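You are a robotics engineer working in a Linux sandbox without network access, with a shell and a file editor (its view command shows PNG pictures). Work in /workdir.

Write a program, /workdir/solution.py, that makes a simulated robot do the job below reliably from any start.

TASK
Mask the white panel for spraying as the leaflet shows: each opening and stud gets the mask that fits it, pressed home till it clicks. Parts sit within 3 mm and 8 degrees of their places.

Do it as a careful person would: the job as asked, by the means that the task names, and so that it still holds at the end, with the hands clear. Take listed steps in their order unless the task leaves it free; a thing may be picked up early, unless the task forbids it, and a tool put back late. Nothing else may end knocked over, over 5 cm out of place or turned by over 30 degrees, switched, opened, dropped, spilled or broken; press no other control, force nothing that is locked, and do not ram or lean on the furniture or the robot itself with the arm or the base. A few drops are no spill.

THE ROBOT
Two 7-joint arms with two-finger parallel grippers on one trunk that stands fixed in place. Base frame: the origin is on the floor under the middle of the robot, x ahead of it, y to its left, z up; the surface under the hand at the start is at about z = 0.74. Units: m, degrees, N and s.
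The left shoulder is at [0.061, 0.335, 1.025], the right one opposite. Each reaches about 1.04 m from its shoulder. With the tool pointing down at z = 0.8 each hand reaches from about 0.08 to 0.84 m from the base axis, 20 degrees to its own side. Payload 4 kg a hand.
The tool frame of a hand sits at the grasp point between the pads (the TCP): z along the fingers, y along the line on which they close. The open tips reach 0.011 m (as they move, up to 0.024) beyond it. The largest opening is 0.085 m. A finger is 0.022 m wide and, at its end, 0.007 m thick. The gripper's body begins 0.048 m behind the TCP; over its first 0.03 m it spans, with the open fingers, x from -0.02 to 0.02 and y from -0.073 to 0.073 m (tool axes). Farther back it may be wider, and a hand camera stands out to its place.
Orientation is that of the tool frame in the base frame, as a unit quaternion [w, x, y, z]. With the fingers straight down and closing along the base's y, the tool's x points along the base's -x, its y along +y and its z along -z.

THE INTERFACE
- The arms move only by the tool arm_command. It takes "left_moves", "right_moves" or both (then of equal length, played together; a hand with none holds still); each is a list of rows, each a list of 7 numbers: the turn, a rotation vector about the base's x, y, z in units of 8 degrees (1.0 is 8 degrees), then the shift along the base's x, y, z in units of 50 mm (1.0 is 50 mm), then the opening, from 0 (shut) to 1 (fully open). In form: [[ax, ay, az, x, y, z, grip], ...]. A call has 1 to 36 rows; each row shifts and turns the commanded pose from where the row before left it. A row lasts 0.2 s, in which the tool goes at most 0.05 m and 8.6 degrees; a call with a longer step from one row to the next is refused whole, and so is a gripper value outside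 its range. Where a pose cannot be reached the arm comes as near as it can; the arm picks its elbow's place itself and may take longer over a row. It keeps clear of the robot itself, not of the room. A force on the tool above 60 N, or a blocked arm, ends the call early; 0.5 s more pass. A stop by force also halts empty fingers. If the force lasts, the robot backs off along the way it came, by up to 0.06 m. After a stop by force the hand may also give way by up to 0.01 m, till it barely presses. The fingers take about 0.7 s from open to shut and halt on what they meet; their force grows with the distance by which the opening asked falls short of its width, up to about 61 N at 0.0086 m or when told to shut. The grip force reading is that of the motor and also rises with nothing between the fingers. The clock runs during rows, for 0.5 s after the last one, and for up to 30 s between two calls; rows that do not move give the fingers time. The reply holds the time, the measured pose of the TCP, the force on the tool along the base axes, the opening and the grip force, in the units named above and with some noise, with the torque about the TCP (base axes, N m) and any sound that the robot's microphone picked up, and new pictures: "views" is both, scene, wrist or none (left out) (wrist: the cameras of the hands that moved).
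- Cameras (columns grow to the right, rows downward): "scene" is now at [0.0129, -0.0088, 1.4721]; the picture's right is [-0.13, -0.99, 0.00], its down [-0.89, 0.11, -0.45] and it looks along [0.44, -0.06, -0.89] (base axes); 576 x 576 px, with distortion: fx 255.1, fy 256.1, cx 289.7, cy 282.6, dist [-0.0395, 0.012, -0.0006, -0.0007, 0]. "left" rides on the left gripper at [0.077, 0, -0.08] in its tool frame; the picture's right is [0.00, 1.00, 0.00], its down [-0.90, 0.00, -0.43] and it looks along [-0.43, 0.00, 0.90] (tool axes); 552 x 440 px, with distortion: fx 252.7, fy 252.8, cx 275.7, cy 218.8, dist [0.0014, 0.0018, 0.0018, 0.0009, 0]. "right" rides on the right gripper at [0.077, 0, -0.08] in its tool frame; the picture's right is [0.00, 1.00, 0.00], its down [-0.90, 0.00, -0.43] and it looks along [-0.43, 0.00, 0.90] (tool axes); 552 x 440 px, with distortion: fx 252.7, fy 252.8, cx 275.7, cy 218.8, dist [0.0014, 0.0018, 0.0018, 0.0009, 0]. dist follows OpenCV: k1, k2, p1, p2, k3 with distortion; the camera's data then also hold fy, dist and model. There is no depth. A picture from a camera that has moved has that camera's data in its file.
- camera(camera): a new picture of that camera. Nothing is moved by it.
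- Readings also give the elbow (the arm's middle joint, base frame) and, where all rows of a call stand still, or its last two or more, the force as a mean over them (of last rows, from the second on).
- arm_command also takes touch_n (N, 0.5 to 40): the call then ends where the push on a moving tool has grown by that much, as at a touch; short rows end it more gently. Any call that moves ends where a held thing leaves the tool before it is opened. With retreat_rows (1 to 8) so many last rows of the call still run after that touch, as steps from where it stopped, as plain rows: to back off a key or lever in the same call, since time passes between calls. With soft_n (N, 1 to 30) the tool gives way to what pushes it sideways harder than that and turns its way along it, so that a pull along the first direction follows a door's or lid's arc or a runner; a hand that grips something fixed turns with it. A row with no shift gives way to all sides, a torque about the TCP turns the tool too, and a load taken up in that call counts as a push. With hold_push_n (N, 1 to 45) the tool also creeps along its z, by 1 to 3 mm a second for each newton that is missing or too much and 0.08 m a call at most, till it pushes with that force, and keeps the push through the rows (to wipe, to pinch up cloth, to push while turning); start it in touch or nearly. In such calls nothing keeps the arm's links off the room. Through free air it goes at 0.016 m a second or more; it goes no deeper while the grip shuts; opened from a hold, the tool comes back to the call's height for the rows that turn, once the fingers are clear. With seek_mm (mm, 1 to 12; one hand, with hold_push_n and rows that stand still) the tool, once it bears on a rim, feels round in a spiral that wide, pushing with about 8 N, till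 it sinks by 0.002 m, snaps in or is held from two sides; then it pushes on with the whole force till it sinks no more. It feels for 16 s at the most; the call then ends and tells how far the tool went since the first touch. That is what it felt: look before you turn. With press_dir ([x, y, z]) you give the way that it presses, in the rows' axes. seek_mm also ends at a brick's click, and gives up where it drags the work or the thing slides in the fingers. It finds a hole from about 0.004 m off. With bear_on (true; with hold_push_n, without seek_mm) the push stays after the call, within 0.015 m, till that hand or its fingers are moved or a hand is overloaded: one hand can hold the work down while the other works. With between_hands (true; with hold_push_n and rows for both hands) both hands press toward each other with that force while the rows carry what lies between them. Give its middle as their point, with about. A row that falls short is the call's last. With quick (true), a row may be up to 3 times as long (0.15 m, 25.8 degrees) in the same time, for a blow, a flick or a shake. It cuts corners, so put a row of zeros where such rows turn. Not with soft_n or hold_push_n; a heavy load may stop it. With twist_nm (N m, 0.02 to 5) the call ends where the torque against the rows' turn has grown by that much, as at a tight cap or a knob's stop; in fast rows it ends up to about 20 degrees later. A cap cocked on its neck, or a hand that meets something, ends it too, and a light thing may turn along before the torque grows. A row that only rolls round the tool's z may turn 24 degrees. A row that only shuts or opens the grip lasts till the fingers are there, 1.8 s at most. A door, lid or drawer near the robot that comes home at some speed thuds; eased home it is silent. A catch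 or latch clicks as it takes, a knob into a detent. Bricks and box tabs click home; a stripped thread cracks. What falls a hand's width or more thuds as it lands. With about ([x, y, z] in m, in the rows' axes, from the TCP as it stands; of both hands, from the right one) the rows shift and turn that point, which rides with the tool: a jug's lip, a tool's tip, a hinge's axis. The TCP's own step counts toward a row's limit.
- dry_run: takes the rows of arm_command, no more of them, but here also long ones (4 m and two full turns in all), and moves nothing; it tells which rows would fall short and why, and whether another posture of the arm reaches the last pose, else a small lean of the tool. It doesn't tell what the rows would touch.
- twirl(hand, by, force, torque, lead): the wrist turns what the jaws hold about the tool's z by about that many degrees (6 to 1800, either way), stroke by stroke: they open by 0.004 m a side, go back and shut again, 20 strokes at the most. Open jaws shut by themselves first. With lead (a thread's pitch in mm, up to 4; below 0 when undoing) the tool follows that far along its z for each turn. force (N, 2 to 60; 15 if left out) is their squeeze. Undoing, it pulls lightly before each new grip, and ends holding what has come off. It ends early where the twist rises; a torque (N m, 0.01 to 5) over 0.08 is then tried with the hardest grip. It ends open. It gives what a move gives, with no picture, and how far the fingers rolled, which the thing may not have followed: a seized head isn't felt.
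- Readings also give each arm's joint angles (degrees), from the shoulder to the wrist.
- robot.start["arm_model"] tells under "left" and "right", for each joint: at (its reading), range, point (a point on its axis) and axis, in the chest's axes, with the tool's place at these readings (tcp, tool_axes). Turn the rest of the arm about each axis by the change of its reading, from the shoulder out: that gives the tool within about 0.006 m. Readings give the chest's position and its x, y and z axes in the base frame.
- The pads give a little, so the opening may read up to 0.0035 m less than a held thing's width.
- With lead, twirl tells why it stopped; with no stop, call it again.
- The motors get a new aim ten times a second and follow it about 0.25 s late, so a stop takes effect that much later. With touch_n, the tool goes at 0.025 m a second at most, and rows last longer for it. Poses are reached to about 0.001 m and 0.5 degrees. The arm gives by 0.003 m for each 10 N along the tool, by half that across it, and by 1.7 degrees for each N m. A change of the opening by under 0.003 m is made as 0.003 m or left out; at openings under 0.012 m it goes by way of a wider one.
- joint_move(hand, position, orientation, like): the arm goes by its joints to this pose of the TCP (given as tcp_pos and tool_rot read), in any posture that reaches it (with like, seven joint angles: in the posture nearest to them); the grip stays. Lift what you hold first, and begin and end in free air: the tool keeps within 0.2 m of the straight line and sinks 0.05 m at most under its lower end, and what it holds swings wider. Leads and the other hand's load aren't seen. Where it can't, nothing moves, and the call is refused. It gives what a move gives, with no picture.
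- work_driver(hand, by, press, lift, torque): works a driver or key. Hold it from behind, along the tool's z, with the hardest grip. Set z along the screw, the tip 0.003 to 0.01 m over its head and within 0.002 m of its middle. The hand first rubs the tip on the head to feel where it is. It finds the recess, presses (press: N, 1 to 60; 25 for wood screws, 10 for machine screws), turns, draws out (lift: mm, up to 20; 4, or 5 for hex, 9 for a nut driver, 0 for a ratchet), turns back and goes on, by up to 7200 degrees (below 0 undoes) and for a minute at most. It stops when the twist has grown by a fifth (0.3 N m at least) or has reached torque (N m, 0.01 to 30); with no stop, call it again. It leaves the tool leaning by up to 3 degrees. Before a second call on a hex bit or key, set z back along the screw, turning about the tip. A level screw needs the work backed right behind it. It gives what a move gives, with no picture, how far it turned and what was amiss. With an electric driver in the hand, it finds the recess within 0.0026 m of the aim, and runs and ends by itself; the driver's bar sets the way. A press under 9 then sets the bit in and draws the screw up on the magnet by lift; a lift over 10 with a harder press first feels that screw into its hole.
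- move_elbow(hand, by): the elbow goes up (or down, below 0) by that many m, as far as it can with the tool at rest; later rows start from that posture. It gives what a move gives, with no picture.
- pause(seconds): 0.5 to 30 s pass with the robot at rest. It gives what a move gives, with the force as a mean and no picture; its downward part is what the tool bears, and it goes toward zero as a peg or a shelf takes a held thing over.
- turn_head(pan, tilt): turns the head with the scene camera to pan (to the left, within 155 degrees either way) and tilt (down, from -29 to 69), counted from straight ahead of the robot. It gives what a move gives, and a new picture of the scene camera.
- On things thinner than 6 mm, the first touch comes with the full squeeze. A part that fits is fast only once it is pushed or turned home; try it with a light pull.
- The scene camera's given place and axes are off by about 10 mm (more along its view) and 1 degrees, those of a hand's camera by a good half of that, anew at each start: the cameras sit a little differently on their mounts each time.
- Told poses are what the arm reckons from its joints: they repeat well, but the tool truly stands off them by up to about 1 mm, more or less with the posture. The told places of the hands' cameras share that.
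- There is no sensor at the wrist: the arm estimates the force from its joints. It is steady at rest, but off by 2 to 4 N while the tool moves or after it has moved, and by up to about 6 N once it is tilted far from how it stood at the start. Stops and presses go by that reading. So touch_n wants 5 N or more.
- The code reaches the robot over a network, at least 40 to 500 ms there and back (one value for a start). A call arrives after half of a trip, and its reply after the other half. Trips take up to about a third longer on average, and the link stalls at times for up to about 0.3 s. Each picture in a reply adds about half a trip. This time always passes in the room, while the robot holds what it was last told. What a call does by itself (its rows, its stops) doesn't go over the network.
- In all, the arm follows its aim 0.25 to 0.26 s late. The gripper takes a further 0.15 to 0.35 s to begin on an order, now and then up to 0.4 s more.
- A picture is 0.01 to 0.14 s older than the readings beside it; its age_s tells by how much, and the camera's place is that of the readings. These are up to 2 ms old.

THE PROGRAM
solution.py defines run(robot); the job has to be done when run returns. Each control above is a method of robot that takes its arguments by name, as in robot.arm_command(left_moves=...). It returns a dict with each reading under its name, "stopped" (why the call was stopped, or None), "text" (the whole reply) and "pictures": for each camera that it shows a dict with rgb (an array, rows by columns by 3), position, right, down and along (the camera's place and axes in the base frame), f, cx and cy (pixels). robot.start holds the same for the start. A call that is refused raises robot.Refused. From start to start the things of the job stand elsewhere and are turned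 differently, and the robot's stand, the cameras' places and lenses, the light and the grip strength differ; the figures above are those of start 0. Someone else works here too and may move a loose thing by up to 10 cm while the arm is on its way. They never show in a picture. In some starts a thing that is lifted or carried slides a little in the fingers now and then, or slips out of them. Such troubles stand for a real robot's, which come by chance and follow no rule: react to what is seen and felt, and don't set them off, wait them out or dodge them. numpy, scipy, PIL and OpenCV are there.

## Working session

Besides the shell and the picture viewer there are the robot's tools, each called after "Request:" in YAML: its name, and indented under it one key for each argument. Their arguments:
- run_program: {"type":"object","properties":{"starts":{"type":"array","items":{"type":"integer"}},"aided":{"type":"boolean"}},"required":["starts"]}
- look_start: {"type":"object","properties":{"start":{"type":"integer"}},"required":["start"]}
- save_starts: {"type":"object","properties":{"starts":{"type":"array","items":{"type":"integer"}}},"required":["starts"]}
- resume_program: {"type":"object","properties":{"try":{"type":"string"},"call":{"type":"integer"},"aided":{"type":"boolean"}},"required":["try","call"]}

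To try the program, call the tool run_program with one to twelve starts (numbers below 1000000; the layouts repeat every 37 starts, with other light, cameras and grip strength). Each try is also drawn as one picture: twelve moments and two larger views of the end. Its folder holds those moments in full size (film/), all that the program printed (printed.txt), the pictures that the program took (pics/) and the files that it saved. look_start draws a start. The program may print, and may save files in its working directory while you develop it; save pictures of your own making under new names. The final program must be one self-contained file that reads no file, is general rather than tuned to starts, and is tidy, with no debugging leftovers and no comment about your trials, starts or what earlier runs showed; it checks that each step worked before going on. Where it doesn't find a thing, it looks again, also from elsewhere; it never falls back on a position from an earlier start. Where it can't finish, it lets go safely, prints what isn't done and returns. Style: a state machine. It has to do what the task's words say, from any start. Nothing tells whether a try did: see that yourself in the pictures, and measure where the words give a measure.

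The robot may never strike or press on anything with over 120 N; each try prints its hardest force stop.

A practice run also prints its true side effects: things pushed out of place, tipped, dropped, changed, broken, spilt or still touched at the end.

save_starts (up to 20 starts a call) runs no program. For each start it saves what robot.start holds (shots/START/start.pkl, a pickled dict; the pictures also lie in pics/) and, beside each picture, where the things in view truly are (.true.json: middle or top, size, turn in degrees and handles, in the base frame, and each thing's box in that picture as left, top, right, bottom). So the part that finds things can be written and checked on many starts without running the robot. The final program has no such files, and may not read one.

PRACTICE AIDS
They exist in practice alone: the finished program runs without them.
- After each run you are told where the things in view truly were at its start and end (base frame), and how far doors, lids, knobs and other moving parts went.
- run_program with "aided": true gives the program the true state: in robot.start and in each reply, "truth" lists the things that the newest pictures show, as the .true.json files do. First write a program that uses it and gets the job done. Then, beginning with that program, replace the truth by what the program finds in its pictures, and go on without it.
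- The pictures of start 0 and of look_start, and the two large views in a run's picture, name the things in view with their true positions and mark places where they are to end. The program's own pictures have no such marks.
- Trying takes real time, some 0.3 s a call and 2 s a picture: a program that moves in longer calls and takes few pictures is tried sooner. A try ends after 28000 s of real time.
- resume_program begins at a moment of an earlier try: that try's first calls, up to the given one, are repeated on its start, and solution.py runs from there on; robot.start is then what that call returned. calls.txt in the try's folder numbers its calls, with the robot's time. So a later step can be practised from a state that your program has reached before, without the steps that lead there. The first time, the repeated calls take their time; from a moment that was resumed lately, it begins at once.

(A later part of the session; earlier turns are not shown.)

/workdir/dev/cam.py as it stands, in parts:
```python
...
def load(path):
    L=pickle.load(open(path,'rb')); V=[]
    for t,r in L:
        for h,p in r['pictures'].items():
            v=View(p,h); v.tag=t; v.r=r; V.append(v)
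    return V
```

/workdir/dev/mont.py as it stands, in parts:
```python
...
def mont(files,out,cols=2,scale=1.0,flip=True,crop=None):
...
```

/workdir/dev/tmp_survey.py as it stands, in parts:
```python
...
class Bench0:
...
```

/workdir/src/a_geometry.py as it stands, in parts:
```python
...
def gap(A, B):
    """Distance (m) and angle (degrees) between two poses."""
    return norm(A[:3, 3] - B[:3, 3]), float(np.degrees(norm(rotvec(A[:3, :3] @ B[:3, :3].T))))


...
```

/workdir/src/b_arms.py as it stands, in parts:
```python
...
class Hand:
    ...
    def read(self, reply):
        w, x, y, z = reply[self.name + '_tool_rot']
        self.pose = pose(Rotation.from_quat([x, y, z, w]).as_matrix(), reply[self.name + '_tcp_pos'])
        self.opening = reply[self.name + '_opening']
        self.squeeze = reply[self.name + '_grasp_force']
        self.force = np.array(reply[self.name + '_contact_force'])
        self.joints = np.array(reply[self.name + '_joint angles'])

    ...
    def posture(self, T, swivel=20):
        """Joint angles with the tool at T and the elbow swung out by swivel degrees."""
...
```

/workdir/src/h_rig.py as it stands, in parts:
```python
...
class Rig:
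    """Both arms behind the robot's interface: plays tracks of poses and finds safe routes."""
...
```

```bash
cd /workdir; ls; ls src dev runs; cat src/a_geometry.py src/b_arms.py
```

```text
dev
pics
runs
shots
solution.py
src
start0
dev:
ba0.py
ba1.py
base.py
cam.py
ik.py
kin.py
mont.py
o1.py
o2.py
panel0.py
tmp_survey.py

runs:
002_start1
003_start2
004_start2
005_start2
006_start2
007_start2
008_start0
008_start4

src:
a_geometry.py
b_arms.py
c_camera.py
d_panel.py
h_rig.py
import itertools

import cv2
import numpy as np
from scipy.ndimage import gaussian_filter1d, map_coordinates
from scipy.spatial.transform import Rotation

MM = 1e-3
X, Y, Z = np.eye(3)
TABLE_Z = 0.74


# ---------------------------------------------------------------- rigid motions

def norm(v):
    return float(np.linalg.norm(v))


def unit(v):
    return np.asarray(v, float) / norm(v)


def spin(rotvec):
    return cv2.Rodrigues(np.asarray(rotvec, float))[0]


def turn(axis, degrees):
    return spin(unit(axis) * np.radians(degrees))


def rotvec(R):
    return Rotation.from_matrix(R).as_rotvec()


def angle(a, b):
    return float(np.degrees(np.arccos(np.clip(unit(a) @ unit(b), -1, 1))))


def swing(a, b):
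    """The shortest rotation that takes direction a to direction b."""
    axis = np.cross(a, b)
    if norm(axis) < 1e-9:
        axis = np.cross(a, X if abs(unit(a)[0]) < 0.9 else Y)
    return turn(axis, angle(a, b))


def axes(z, x):
    """The orientation with this z axis and an x axis as near to x as can be."""
    z = unit(z)
    x = unit(x - z * (x @ z))
    return np.column_stack([x, np.cross(z, x), z])


def pose(R=np.eye(3), p=(0, 0, 0)):
    T = np.eye(4)
    T[:3, :3], T[:3, 3] = R, p
    return T


def inverse(T):
    return pose(T[:3, :3].T, -T[:3, :3].T @ T[:3, 3])


def carry(T, points):
    return np.asarray(points, float) @ T[:3, :3].T + T[:3, 3]


def shifted(T, offset):
    return pose(T[:3, :3], T[:3, 3] + offset)


def nudge(step):
    """A small motion from three shifts and a rotation vector."""
    return pose(spin(step[3:6]), step[:3])


def flat_pose(x, y, z, yaw):
    return pose(spin(Z * yaw), (x, y, z))


def gap(A, B):
    """Distance (m) and angle (degrees) between two poses."""
    return norm(A[:3, 3] - B[:3, 3]), float(np.degrees(norm(rotvec(A[:3, :3] @ B[:3, :3].T))))


def gauss_newton(residual, x, rounds, step=2e-5):
    """Minimises the squares of residual(x); a step that doesn't help is halved."""
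    r = residual(x)
    for _ in range(rounds):
        J = np.column_stack([(residual(x + step * e) - r) / step for e in np.eye(len(x))])
        dx = -np.linalg.solve(J.T @ J + 1e-3 * np.eye(len(x)), J.T @ r)
        for _ in range(4):
            trial = residual(x + dx)
            if trial @ trial < r @ r:
                break
            dx = dx / 2
        else:
            break
        x, r = x + dx, trial
        if norm(dx) < 5e-5:
            break
    return x


def soften(r, scale):
    """Residuals whose squares grow only slowly beyond scale."""
    return np.sign(r) * scale * np.sqrt(np.log1p((r / scale) ** 2))


# ---------------------------------------------------------------- grippers and arms

FULL_OPENING = 0.085
CAMERA_SEAT = np.array([0.077, 0, -0.08])
FINGERS_DOWN = np.diag([-1.0, 1.0, -1.0])
UPPER_ARM, FOREARM, WRIST_TO_TCP = 0.4207, 0.3144, 0.3095
LONGEST_REACH = 0.722
JOINT_LIMITS = np.array([175, 126, 175, 145, 175, 117, 175.0])
PAD_HALF_WIDTH, PAD_LENGTH = 11 * MM, 37.5 * MM


def tip_depth(opening):
    """How far the finger tips reach beyond the TCP; they swing on a parallel linkage."""
    swung = 0.037 - (FULL_OPENING - opening) / 2
    return np.sqrt(0.0575 ** 2 - swung ** 2) - 0.033


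def hand_boxes(opening):
    """The hand as boxes (low corner, high corner) in the tool frame, from the pads backwards."""
    y, tip = opening / 2 / MM, tip_depth(opening) / MM
    finger = [(-11, y, tip - 37.5, 11, y + 7, tip),
              (-8, y + 7, tip - 36, 8, y + 13.5, tip - 6),
              (-16, y, tip - 46, 16, y + 16, tip - 32),
              (-18, y, tip - 62, 18, max(y + 34, 48), tip - 42)]
    boxes = []
    for x0, y0, z0, x1, y1, z1 in finger:
        boxes += [(x0, y0, z0, x1, y1, z1), (x0, -y1, z0, x1, -y0, z1)]
    span = min(73, 65 + y / 4)
    boxes += [(-20, -span, -80, 20, span, -45), (-22, -44, -102, 22, 44, -80),
              (62, -21, -118, 101, 21, -82), (-56, -20, -128, -28, 20, -83),
              (-38, -38, -240, 38, 38, -100), (-48, -48, -350, 48, 48, -240)]
    return np.array(boxes).reshape(-1, 2, 3) * MM


def box_skin(box, spacing):
    """Points on the faces of a box."""
    ticks = [np.linspace(lo, hi, int(np.ceil((hi - lo) / spacing)) + 1) for lo, hi in box.T]
    grid = np.stack(np.meshgrid(*ticks, indexing='ij'), -1).reshape(-1, 3)
    return grid[((grid == box[0]) | (grid == box[1])).any(1)]


def hand_skin(opening, fine=False):
    spacings = ([3.7, 3.7, 5.4, 5.4] if fine else [11] * 4) + [12] * 2 + [18] * 6 + [30] * 2
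    return np.vstack([box_skin(box, s * MM) for box, s in zip(hand_boxes(opening), spacings)])


def box_distance(points, boxes):
    """The least distance from any of the points to any of the boxes."""
    outside = np.maximum(np.maximum(boxes[:, 0] - points[:, None], points[:, None] - boxes[:, 1]), 0)
    return float(np.sqrt((outside ** 2).sum(-1).min()))


def lean_and_yaw(R):
    """Splits a tool orientation into its lean (a rotation vector) and its turn about the vertical."""
    lean = swing(-Z, R[:, 2])
    camera_side = -(lean.T @ R)[:, 0]
    return rotvec(lean), float(np.arctan2(camera_side[1], camera_side[0]))


def blend(A, B, winding=0):
    """Tool poses from A (left out) to B in steps that one row can take."""
    (lean0, yaw0), (lean1, yaw1) = lean_and_yaw(A[:3, :3]), lean_and_yaw(B[:3, :3])
    yaw = (yaw1 - yaw0 + np.pi) % (2 * np.pi) - np.pi + 2 * np.pi * winding
    count = max(1, int(np.ceil(max(gap(A, B)[0] / 0.045, np.hypot(yaw, norm(lean1 - lean0)) / np.radians(8)))))
    return [pose(spin(lean0 + u * (lean1 - lean0)) @ spin(Z * (yaw0 + u * yaw)) @ FINGERS_DOWN,
                 A[:3, 3] + u * (B[:3, 3] - A[:3, 3])) for u in np.arange(1, count + 1) / count]


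def line(A, B, stride):
    """Tool poses from A (left out) straight to B, at most stride m and 8 degrees apart."""
    distance, degrees = gap(A, B)
    count = max(1, int(np.ceil(max(distance / stride, degrees / 8))))
    w = rotvec(B[:3, :3] @ A[:3, :3].T)
    return [pose(spin(u * w) @ A[:3, :3], A[:3, 3] + u * (B[:3, 3] - A[:3, 3]))
            for u in np.arange(1, count + 1) / count]


class Hand:
    """One arm: its readings, what it was told, what it holds, and its kinematics."""

    def __init__(self, name, reply):
        self.name = name
        self.side = 1 if name == 'left' else -1
        self.shoulder = np.array([0.06, 0.33 * self.side, 1.0247])
        self.mount_error = np.eye(4)
        self.load = None
        self.read(reply)
        self.aim, self.grip = self.pose, min(self.opening, FULL_OPENING)

    def read(self, reply):
        w, x, y, z = reply[self.name + '_tool_rot']
        self.pose = pose(Rotation.from_quat([x, y, z, w]).as_matrix(), reply[self.name + '_tcp_pos'])
        self.opening = reply[self.name + '_opening']
        self.squeeze = reply[self.name + '_grasp_force']
        self.force = np.array(reply[self.name + '_contact_force'])
        self.joints = np.array(reply[self.name + '_joint angles'])

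    def stretch(self, T):
        """From the shoulder to the wrist, with the tool at T."""
        return T[:3, 3] - WRIST_TO_TCP * T[:3, 2] - self.shoulder

    def pulled_in(self, T):
        stretch = self.stretch(T)
        if norm(stretch) <= LONGEST_REACH:
            return T
        level = stretch * (1, 1, 0)
        return shifted(T, level * (np.sqrt(LONGEST_REACH ** 2 - stretch[2] ** 2) / norm(level) - 1))

    def posture(self, T, swivel=20):
        """Joint angles with the tool at T and the elbow swung out by swivel degrees."""
        stretch = self.stretch(T)
        length = np.clip(norm(stretch), 0.15, UPPER_ARM + FOREARM - 1e-4)
        along = unit(stretch)
        up = unit(Z - along[2] * along)
        out = self.side * np.array([-along[1], along[0], 0]) / np.hypot(*along[:2])
        foot = (UPPER_ARM ** 2 - FOREARM ** 2 + length ** 2) / (2 * length)
        s = np.radians(swivel)
        elbow = foot * along + np.sqrt(UPPER_ARM ** 2 - foot ** 2) * (np.cos(s) * up + np.sin(s) * out)
        frame, angles = np.eye(3), []
        for link in (elbow, length * along - elbow, T[:3, 2]):
            x, y, z = frame.T @ link
            roll, bend = np.arctan2(y, x), np.arctan2(np.hypot(x, y), z)
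            frame = frame @ spin(Z * roll) @ spin(Y * bend)
            angles += [roll * self.side, bend]
        x, y, _ = frame.T @ -T[:3, 0]
        angles[0] *= -1
        return np.degrees(angles + [np.arctan2(y, x) * self.side])

    def strain(self, T):
        """0 for an easy pose, more near the arm's limits, infinite beyond them."""
        length = norm(self.stretch(T))
        if length > LONGEST_REACH:
            return np.inf
        joints = self.posture(T)
        room = JOINT_LIMITS - abs(joints)
        if room.min() < 4 or room[6] < 12 or joints[5] < 12:
            return np.inf
        return ((np.maximum(0, 1 - room / 30) ** 2).sum() + max(0, 1 - joints[5] / 30)
                + max(0, 1 - (LONGEST_REACH - length) / 0.03))

    def skin(self):
        """Points on the hand and on what it holds, in the tool frame."""
        points = hand_skin(max(self.grip, self.opening))
        if self.load is None:
            return points
        return np.vstack([points, carry(self.load.pose, self.load.kind.outline)])
```

```bash
cd /workdir; cat src/c_camera.py src/d_panel.py src/h_rig.py dev/tmp_survey.py
```

```text
# ---------------------------------------------------------------- cameras

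class View:
    """One picture with its camera: x to the right, y down, z along the view."""

    def __init__(self, picture, hand):
        self.hand = hand
        self.rgb = np.asarray(picture['rgb'])
        u, _, vt = np.linalg.svd(np.array([picture['right'], picture['down'], picture['along']]).T)
        self.told = pose(u @ vt, picture['position'])
        self.focal = np.array([picture['f'], picture.get('fy', picture['f'])])
        self.centre = np.array([picture['cx'], picture['cy']])
        self.dist = np.array(picture.get('dist', [0] * 5), float)
        self.size = np.array(self.rgb.shape[1::-1])
        self.tool, self.opening = hand.pose, hand.opening
        self.local = np.eye(4)
        self.classes = None

    @property
    def camera(self):
        return self.told @ self.hand.mount_error @ self.local

    @property
    def eye(self):
        return self.camera[:3, 3]

    def project(self, points, camera=None):
        camera = self.camera if camera is None else camera
        q = (np.asarray(points, float) - camera[:3, 3]) @ camera[:3, :3]
        depth = np.maximum(q[..., 2], 1e-3)
        x, y = np.clip(q[..., 0] / depth, -2, 2), np.clip(q[..., 1] / depth, -2, 2)
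        k1, k2, p1, p2, k3 = self.dist
        r2 = x * x + y * y
        k = 1 + r2 * (k1 + r2 * (k2 + r2 * k3))
        bent = [x * k + 2 * p1 * x * y + p2 * (r2 + 2 * x * x), y * k + p1 * (r2 + 2 * y * y) + 2 * p2 * x * y]
        return np.stack(bent, -1) * self.focal + self.centre

    def rays(self, pixels):
        K = np.array([[self.focal[0], 0, self.centre[0]], [0, self.focal[1], self.centre[1]], [0, 0, 1]])
        flat = cv2.undistortPoints(np.asarray(pixels, float).reshape(-1, 1, 2), K, self.dist)[:, 0]
        rays = np.column_stack([flat, np.ones(len(flat))]) @ self.camera[:3, :3].T
        return rays / np.linalg.norm(rays, axis=1)[:, None]

    def on_level(self, pixels, z):
        rays = self.rays(pixels)
        return self.eye + rays * ((z - self.eye[2]) / np.minimum(rays[:, 2], -1e-3))[:, None]

    def inside(self, pixels, border=0):
        return np.all((pixels >= border) & (pixels <= self.size - 1 - border), axis=-1)

    def sample(self, image, points):
        """The image's values where a grid of points in the room shows."""
        uv = self.project(points).astype(np.float32)
        return cv2.remap(image, uv[..., 0], uv[..., 1], cv2.INTER_LINEAR)


def level_grid(xs, ys, z):
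    gx, gy = np.meshgrid(xs, ys, indexing='ij')
    return np.stack([gx, gy, np.full_like(gx, z)], -1)


# ---------------------------------------------------------------- the panel

PANEL_TOP = TABLE_Z + 42 * MM
PANEL_HALF = (65, 110)
ROUND_HOLES = ((48, 94, 3.7), (48, -94, 3.7), (-48, 94, 3.7), (-48, -94, 3.7),
               (36, -44, 12), (-30, 12, 7), (-36, 52, 7))
SQUARE_HOLES = ((36, 30, 14, 28), (0, 82, 4.4, 12.1), (0, -82, 4.4, 12.1))
EDGE_BLEED = 0.15


def panel_edges():
    """Points on the edges of the panel's top, and normals that lead off the white."""
    points, normals = [], []
    for x, y, r in ROUND_HOLES:
        a = np.linspace(0, 2 * np.pi, int(10 + 2 * r), endpoint=False)
        ring = np.column_stack([np.cos(a), np.sin(a)])
        points.append((x, y) + r * ring)
        normals.append(-ring)
    for x, y, hx, hy, outward in [hole + (-1,) for hole in SQUARE_HOLES] + [(0, 0) + PANEL_HALF + (1,)]:
        for n, reach, length in (((1, 0), hx, hy), ((-1, 0), hx, hy), ((0, 1), hy, hx), ((0, -1), hy, hx)):
            n = np.array(n, float)
            span = length - (12 if outward > 0 else 2)
            along = np.linspace(-span, span, int(3 + length / 4))[:, None] * n[::-1]
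            points.append((x, y) + n * reach + along)
            normals.append(np.tile(outward * n, (len(along), 1)))
    points, normals = np.vstack(points), np.vstack(normals)
    flat = np.zeros((len(points), 1))
    return np.hstack([(points + EDGE_BLEED * normals) * MM, flat]), np.hstack([normals, flat])


EDGE_POINTS, EDGE_NORMALS = panel_edges()


def panel_template(yaw):
    grid = level_grid(np.arange(-90.0, 91), np.arange(-130.0, 131), 0) @ spin(Z * yaw)
    x, y = grid[..., 0], grid[..., 1]
    shade = np.where((abs(x) < PANEL_HALF[0]) & (abs(y) < PANEL_HALF[1]), 1, 0.4)
    for a, b, r in ROUND_HOLES:
        shade[np.hypot(x - a, y - b) < r] = 0
    for a, b, hx, hy in SQUARE_HOLES:
        shade[(abs(x - a) < hx) & (abs(y - b) < hy)] = 0
    return cv2.GaussianBlur(shade.astype(np.float32), (0, 0), 1.5)[::2, ::2]


def spot_panel(view):
    """How well the panel's drawing matches somewhere in the view, and the rough pose there."""
    xs, ys = np.arange(0.28, 1.0, 2 * MM), np.arange(-0.5, 0.5, 2 * MM)
    top = view.sample(view.rgb[..., 2].astype(np.float32), level_grid(xs, ys, PANEL_TOP))
    best = (0, None)
    for yaw in np.radians(np.arange(-20, 21, 2)):
        template = panel_template(yaw)
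        _, score, _, (col, row) = cv2.minMaxLoc(cv2.matchTemplate(top, template, cv2.TM_CCOEFF_NORMED))
        if score > best[0]:
            x, y = xs[row + template.shape[0] // 2], ys[col + template.shape[1] // 2]
            best = (score, flat_pose(x, y, PANEL_TOP, yaw))
    return best


def trace_edges(view, panel, reach, hidden=None):
    """Finds the panel's edges within reach pixels: their model points, pixels and pixel normals."""
    points, normals = carry(panel, EDGE_POINTS), EDGE_NORMALS @ panel[:3, :3].T
    uv = view.project(points)
    tangent = view.project(points + 1e-4 * np.cross(Z, normals)) - uv
    across = tangent[:, ::-1] * (1, -1)
    across /= np.linalg.norm(across, axis=1)[:, None] + 1e-12
    across *= np.sign(((view.project(points + 1e-4 * normals) - uv) * across).sum(1))[:, None]
    steps = np.arange(-reach - 2, reach + 2.01, 0.25)
    line = uv[:, None] + across[:, None] * steps[None, :, None]
    good = view.inside(line, 1).all(1)
    if hidden is not None:
        good &= ~map_coordinates(hidden, [line[..., 1], line[..., 0]], order=0).any(1)
    if good.sum() < 20:
        return EDGE_POINTS[:0], uv[:0], across[:0]
    shade = map_coordinates(view.rgb.min(2).astype(float), [line[..., 1], line[..., 0]], order=1)
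    white = np.percentile(shade[good, 0], 75)
    fall = -4 * gaussian_filter1d(shade, 2, axis=1, order=1)
    middle = fall[:, 1:-1]
    peaks = (middle > fall[:, :-2]) & (middle >= fall[:, 2:]) & (abs(steps[1:-1]) <= reach)
    peaks &= middle > np.maximum(0.04 * white, 0.3 * middle.max(1, keepdims=True))
    good &= peaks.any(1) & (shade[:, 0] > 0.65 * white)
    k, i = peaks.argmax(1) + 1, np.arange(len(uv))
    a, b, c = fall[i, k - 1], fall[i, k], fall[i, k + 1]
    offset = steps[k] + 0.125 * (a - c) / np.minimum(a - 2 * b + c, -1e-9)
    return EDGE_POINTS[good], (uv + across * offset[:, None])[good], across[good]


def edge_errors(view, camera, panel, edges):
    points, pixels, across = edges
    return ((view.project(carry(panel, points), camera) - pixels) * across).sum(1)


def register(view, panel, slack, reaches, hidden=None):
    """Corrects this one view's camera by the panel's edges; returns the edges that agree."""
    for reach in reaches:
        edges = trace_edges(view, panel, reach, hidden)
        if len(edges[0]) < 20:
            return edges
        base = view.told @ view.hand.mount_error

        def residual(x):
            errors = edge_errors(view, base @ nudge(x), panel, edges)
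            return np.concatenate([soften(errors, 0.15 * reach) / 0.5, x / slack])

        start = np.concatenate([view.local[:3, 3], rotvec(view.local[:3, :3])])
        view.local = nudge(gauss_newton(residual, start, 6))
    agree = abs(edge_errors(view, view.camera, panel, edges)) < 0.8
    return tuple(part[agree] for part in edges)


def centre_on_panel(view, panel):
    """Turns a view's camera so that the panel shows where it is expected; False if it doesn't show."""
    score, seen = spot_panel(view)
    if score < 0.55 or gap(seen, panel)[0] > 0.04:
        return False
    view.local = inverse(view.camera) @ panel @ inverse(seen) @ view.camera @ view.local
    return True


ARM_SLACK = np.array([0.7, 0.7, 0.7, 3, 3, 3]) * MM
MOUNT_SLACK = np.array([8, 8, 8, 20, 20, 20]) * MM


def calibrate(views, panel, hands):
    """Finds how the cameras sit on their hands, and the panel's exact pose, from several views."""
    traced = []
    for view in views:
        view.local = np.eye(4)
        if centre_on_panel(view, panel):
            edges = register(view, panel, 2 * MOUNT_SLACK, (5, 3, 2, 1.5))
            if len(edges[0]) >= 100:
                traced.append((view, edges, view.camera))
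        view.local = np.eye(4)
    weights = []
    for view, edges, camera in traced:
        errors = edge_errors(view, camera, panel, edges)
        J = np.column_stack([edge_errors(view, camera @ nudge(1e-5 * e), panel, edges) - errors for e in np.eye(6)])
        doubt = np.linalg.inv(J.T @ J / 1e-10) + np.diag(ARM_SLACK ** 2)
        weights.append(np.linalg.cholesky(np.linalg.inv(doubt)).T)

    def unpack(x):
        mounts = {hand: nudge(x[6 * i:6 * i + 6]) for i, hand in enumerate(hands)}
        return mounts, panel @ flat_pose(*x[-4:])

    def residual(x):
        mounts, moved = unpack(x)
        out = [x[:-4] / np.tile(MOUNT_SLACK, len(hands)), [(moved[2, 3] - PANEL_TOP) / (1.5 * MM)]]
        for (view, _, camera), weight in zip(traced, weights):
            miss = inverse(moved @ inverse(panel) @ camera) @ view.told @ mounts[view.hand]
            out.append(weight @ np.concatenate([miss[:3, 3], rotvec(miss[:3, :3])]))
        return np.concatenate(out)

    mounts, moved = unpack(gauss_newton(residual, np.zeros(6 * len(hands) + 4), 10))
    for hand in hands:
        hand.mount_error = mounts[hand]
    return moved, [view for view, _, _ in traced]


# ---------------------------------------------------------------- commanding the arms

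class Setback(Exception):
    """A step didn't work; the job goes on by recovering from it."""


class Rig:
    """Both arms behind the robot's interface: plays tracks of poses and finds safe routes."""

    def __init__(self, robot, bench):
        self.robot, self.bench = robot, bench
        self.hands = (Hand('left', robot.start), Hand('right', robot.start))
        self.heard, self.stopped = '', None

    def other(self, hand):
        return self.hands[hand is self.hands[0]]

    def absorb(self, reply):
        for hand in self.hands:
            hand.read(reply)
        self.heard += ' '.join(text for text in reply['text'].splitlines() if text.startswith('heard'))
        self.stopped = reply['stopped'] or ('out of reach' if 'out of reach' in reply['text'] else None)

    def play(self, tracks, rest=0, look=False, **options):
        """Moves hands along their tracks, rests for some rows, and returns their views if asked."""
        tracks = {hand: self.in_rows(hand.aim, track) for hand, track in tracks.items()}
        length = max(1, max(map(len, tracks.values())) + rest)
        self.heard = ''
        for first in range(0, length, 36):
            last = min(first + 36, length)
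            moves = {}
            for hand, track in tracks.items():
                moves[hand.name + '_moves'] = [self.row(hand, track[i] if i < len(track) else hand.aim)
                                               for i in range(first, last)]
            if look and last == length:
                options['views'] = 'wrist'
            reply = self.robot.arm_command(**moves, **options)
            self.absorb(reply)
            if self.stopped:
                for hand in tracks:
                    hand.aim = hand.pose
                return []
        return [View(reply['pictures'].get(hand.name) or self.picture(hand), hand) for hand in tracks if look]

    def picture(self, hand):
        return self.robot.camera(camera=hand.name)['pictures'][hand.name]

    @staticmethod
    def in_rows(start, track):
        steps = []
        for T in track:
            steps += line(steps[-1] if steps else start, T, 0.049) if gap(steps[-1] if steps else start, T)[1] > 8.5 \
                or gap(steps[-1] if steps else start, T)[0] > 0.049 else [T]
        return steps

    @staticmethod
    def row(hand, T):
        turned = np.degrees(rotvec(T[:3, :3] @ hand.aim[:3, :3].T)) / 8
        shift = (T[:3, 3] - hand.aim[:3, 3]) / 0.05
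        hand.aim = T
        return [*map(float, turned), *map(float, shift), float(np.clip(hand.grip / FULL_OPENING, 0, 1))]

    def set_grip(self, hand, opening):
        hand.grip = opening
        self.play({hand: []}, rest=2)

    @staticmethod
    def apart(hand, A, other, B):
        """The room between two hands with their tools at A and B."""
        points = carry(inverse(B) @ A, hand.skin())
        return box_distance(points, hand_boxes(max(other.grip, other.opening)))

    def route(self, hand, goal):
        """A track to the goal that stays within the joints' ranges and clear of the bench."""
        start, skin = hand.aim, hand.skin()
        height = max(start[2, 3], goal[2, 3])
        detours = [[]]
        for lift in (0, 0.04, 0.09, 0.15, 0.22):
            detours.append([shifted(T, Z * (height + lift - T[2, 3])) for T in (start, goal)])
        detours += [[a, shifted(a, -0.12 * X), shifted(b, -0.12 * X), b] for a, b in detours[2:]]
        least = min(0, self.bench.headroom(carry(start, skin)), self.bench.headroom(carry(goal, skin))) - MM
        for detour in detours:
            stops = [start] + detour + [goal]
            middle = len(detour) // 2
            for winding in (0, 1, -1):
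                track = []
                for i, (A, B) in enumerate(zip(stops, stops[1:])):
                    if gap(A, B) > (1e-5, 0) or i == middle:
                        track += [hand.pulled_in(T) for T in blend(A, B, winding if i == middle else 0)]
                if self.winds_well(hand, track):
                    halves = [(A + B) / 2 for A, B in zip([start] + track, track)]
                    if all(self.bench.headroom(carry(T, skin)) >= least for T in track + halves):
                        return track
                    break
        return None

    @staticmethod
    def winds_well(hand, track):
        """Whether the wrist's rolls add up along the track to those of its last pose."""
        rolls = np.array([hand.joints] + [hand.posture(T) for T in track])[:, [4, 6]].sum(1)
        steps = (np.diff(rolls) + 180) % 360 - 180
        return abs(rolls[0] + steps.sum() - rolls[-1]) < 90

    def clear_together(self, tracks):
        """Whether the hands keep apart when these tracks are played at once."""
        a, b = self.hands
        tracks = [[hand.aim] + tracks.get(hand, []) for hand in self.hands]
        ends = [self.apart(a, tracks[0][i], b, tracks[1][i]) for i in (0, -1)]
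        for i in range(max(map(len, tracks))):
            A, B = (track[min(i, len(track) - 1)] for track in tracks)
            if self.apart(a, A, b, B) < min(0.03, 0.8 * min(ends)):
                return False
        return True

    def travel(self, goals, look=False):
        """Takes hands to their goals, at once or one after the other; returns their views if asked."""
        tracks = {hand: self.route(hand, goal) for hand, goal in goals.items()}
        if any(track is None for track in tracks.values()):
            raise Setback('no clear way for the arm')
        timings = [tracks]
        if len(tracks) == 2:
            for share, (first, second) in itertools.product((0.5, 1), itertools.permutations(tracks)):
                wait = [second.aim] * int(share * len(tracks[first]))
                timings.append({**tracks, second: wait + tracks[second]})
        tracks = next(filter(self.clear_together, timings), None)
        if tracks is None:
            raise Setback("the hands are in each other's way")
        views = self.play(tracks, rest=2, look=look)
        if self.stopped:
            raise Setback(self.stopped)
        return views

import pickle, time
class Bench0:
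    def __init__(self): self.x = 0.66
    def headroom(self, P):
        h = np.maximum(TABLE_Z + 0.07, np.minimum(1.02, TABLE_Z + 1.5 * (P[:, 0] - self.x + 0.02)))
        return float((P[:, 2] - h).min())

def sighting(target, direction, distance, side, aim=0.1):
    look = -unit(direction)
    R = axes(look, np.asarray(side, float)) @ turn(Y, np.degrees(np.arctan(aim)))
    return pose(R, target + distance * unit(direction) - R @ CAMERA_SEAT)

def nearest_sighting(rig, hand, target, eye, yaw):
    best = (np.inf, None)
    back = unit((hand.shoulder - target) * (1, 1, 0))
    for pull, dyaw, aim in itertools.product((0, 0.04, 0.08, 0.12, 0.17, 0.23), (0, 15, -15, 30, -30), (0.1, 0.3, -0.1)):
        d = eye + pull * back - target
        T = sighting(target, d, norm(eye - target), turn(Z, (yaw + dyaw) * hand.side) @ -X, aim)
        cost = hand.strain(T) + pull / 0.05 + abs(dyaw) / 30 + abs(aim - 0.1) * 3
        if cost < best[0] and rig.bench.headroom(carry(T, hand.skin())) > 0: best = (cost, T)
    return best[1]

def run(robot):
    t0 = time.time()
    rig = Rig(robot, Bench0()); L, R = rig.hands
    views = rig.travel({h: sighting(np.array([0.6, 0.17 * h.side, TABLE_Z]), [-0.42, 0, 1], 0.42, turn(Z, 5 * h.side) @ -X) for h in rig.hands}, look=True)
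    score, panel = max((spot_panel(v) for v in views), key=lambda s: s[0])
    print(score, panel[:3, 3]); rig.bench.x = panel[0, 3] + 0.1
    def at(x, y, z): return carry(panel, [x, y, z])
    for tx, ty, ex, ey, ez, yaw in ((-0.1, 0.17, -0.14, 0.2, 0.27, 10), (0.14, 0.27, 0.0, 0.27, 0.32, 20), (0.02, 0.18, 0.03, 0.28, 0.27, 90), (-0.04, 0.15, 0.03, 0.2, 0.27, 160)):
        goals = {h: nearest_sighting(rig, h, at(tx, ty * h.side, -0.042), at(ex, ey * h.side, ez), yaw) for h in rig.hands}
        views += rig.travel(goals, look=True)
        print([(h.joints, np.round(h.posture(h.aim)), np.round(gap(h.aim, h.pose), 4)) for h in rig.hands])
    for h in rig.hands:
        o = rig.other(h)
        goals = {h: nearest_sighting(rig, h, at(0, 0, 0), at(-0.07, 0.04 * h.side, 0.17), 45), o: pose(turn(Z, 60 * o.side) @ FINGERS_DOWN, [0.42, 0.33 * o.side, 1.0])}
        views += rig.travel(goals, look=True)[:1]
    print('real', time.time() - t0)
    t0 = time.time()
    panel, used = calibrate(views, panel, rig.hands)
    print(len(used), panel[:3, 3], 'cal', time.time() - t0)
    pickle.dump(dict(views=[dict(rgb=v.rgb, told=v.told, focal=v.focal, centre=v.centre, dist=v.dist, tool=v.tool, opening=v.opening, hand=v.hand.name) for v in views], truth=robot.start.get('truth')), open('survey.pkl', 'wb'))
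```

```bash
cd /workdir; cat dev/mont.py; python3 -c "
import pickle,sys
sys.path.insert(0,'dev')
from mont import mont
d=pickle.load(open('runs/008_start4/survey.pkl','rb'))
mont([v['rgb'][...,::-1].copy() for v in d['views']],'/tmp/m.png',4,0.8)
print(d['truth'][:3] if d['truth'] else None)
"; ls runs/008_start4
```

```text
import sys,cv2,numpy as np
def mont(files,out,cols=2,scale=1.0,flip=True,crop=None):
    ims=[]
    for f in files:
        im=cv2.imread(f) if isinstance(f,str) else f
        if crop: im=im[crop[1]:crop[3],crop[0]:crop[2]]
        if flip: im=im[::-1,::-1]
        im=cv2.resize(im,None,fx=scale,fy=scale,interpolation=cv2.INTER_CUBIC)
        if isinstance(f,str): cv2.putText(im,f.split('/')[-1][:-4],(3,14),0,0.5,(0,0,255),1)
        ims.append(im)
    h=max(i.shape[0] for i in ims); w=max(i.shape[1] for i in ims)
    ims=[cv2.copyMakeBorder(i,0,h-i.shape[0],0,w-i.shape[1],0) for i in ims]
    while len(ims)%cols: ims.append(np.zeros_like(ims[0]))
    cv2.imwrite(out,np.vstack([np.hstack(ims[i:i+cols]) for i in range(0,len(ims),cols)]))
if __name__=='__main__':
    out,cols,scale,flip=sys.argv[1],int(sys.argv[2]),float(sys.argv[3]),int(sys.argv[4])
    mont(sys.argv[5:],out,cols,scale,flip)
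None
calls.txt
film
film.png
pics
printed.txt
solution.py
survey.pkl
```

View /tmp/m.png

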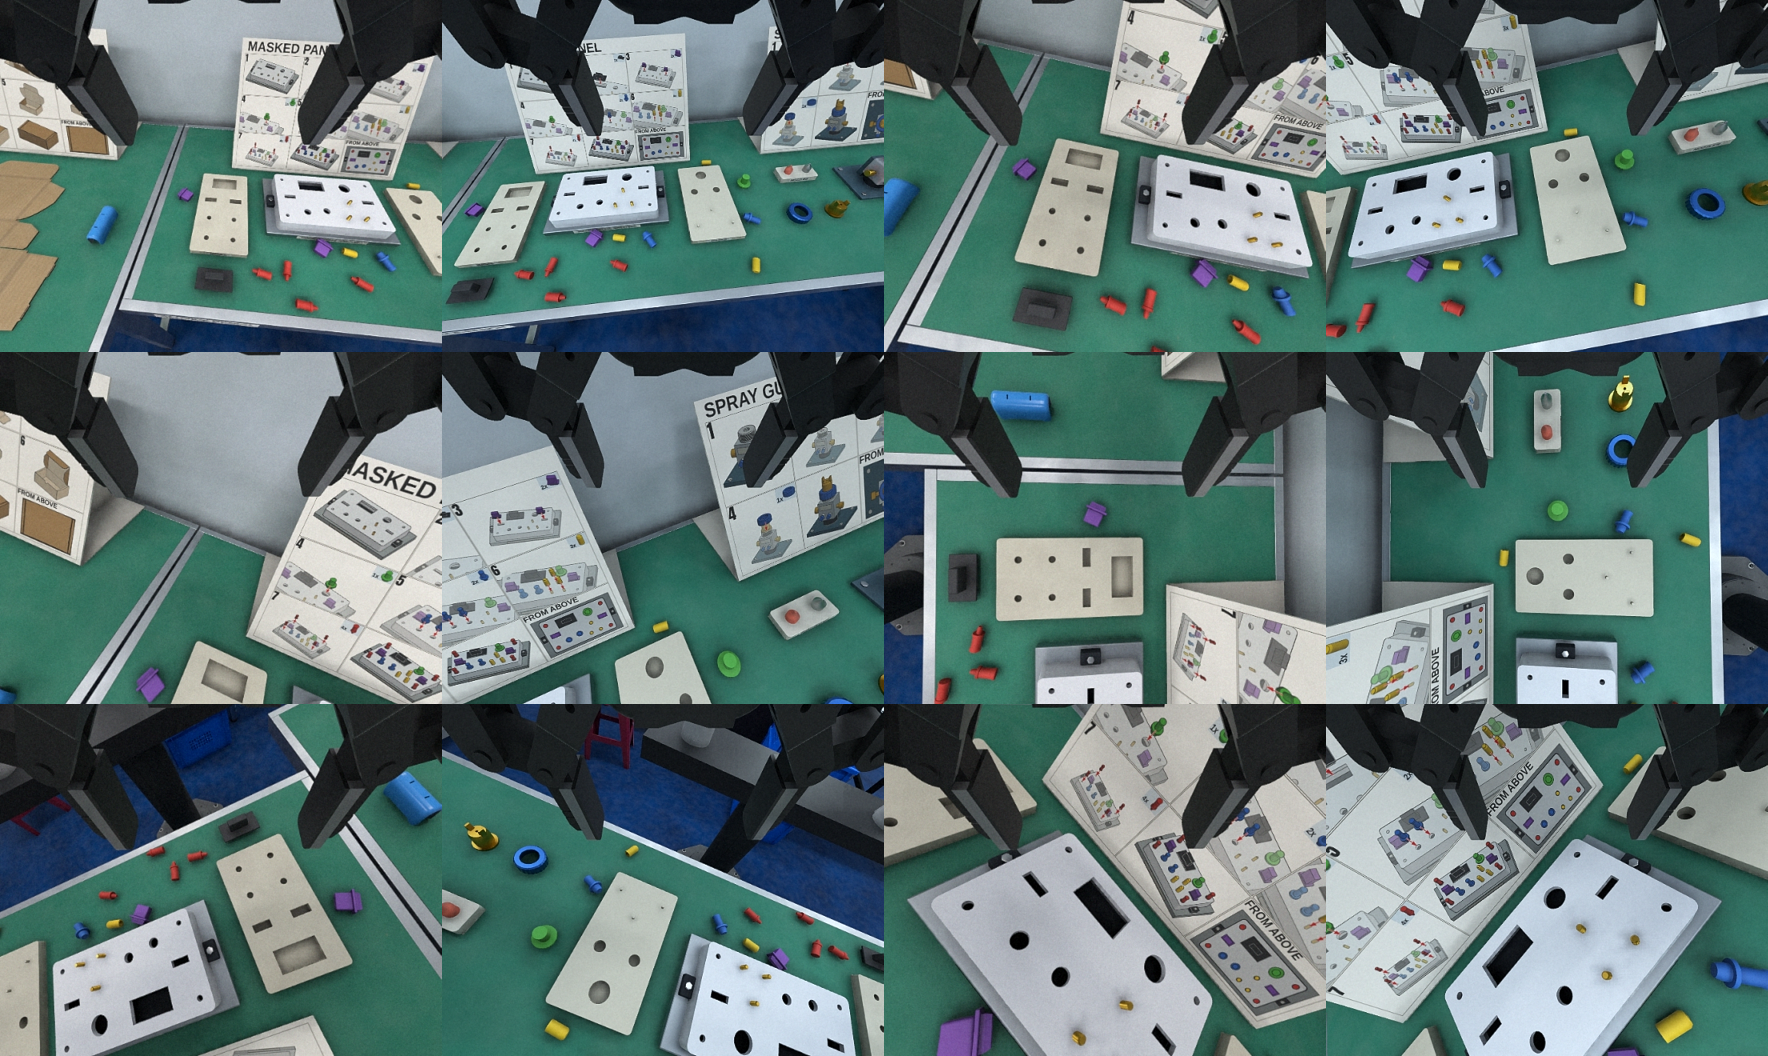

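```bash
cd /workdir; python3 - <<'E'
s=open('dev/tmp_survey.py').read()
s=s.replace("        print([(h.joints, np.round(h.posture(h.aim)), np.round(gap(h.aim, h.pose), 4)) for h in rig.hands])\n","")
s=s.replace("    print(score, panel[:3, 3]); rig","    rig")
s=s.replace("    print('real', time.time() - t0)\n","")
s=s.replace("    rig = Rig(robot, Bench0()); L, R = rig.hands\n","""    rig = Rig(robot, Bench0()); L, R = rig.hands
    truths = [robot.start.get('truth')]
    ab = rig.absorb
    def absorb(reply):
        truths.append(reply.get('truth')); ab(reply)
    rig.absorb = absorb
""")
s=s.replace("truth=robot.start.get('truth'))","truth=truths)")
open('dev/tmp_survey.py','w').write(s)
E
cat src/a_geometry.py src/b_arms.py src/c_camera.py src/d_panel.py src/h_rig.py dev/tmp_survey.py > solution.py; python3 -c "import solution"
```

```text
(no output)
```

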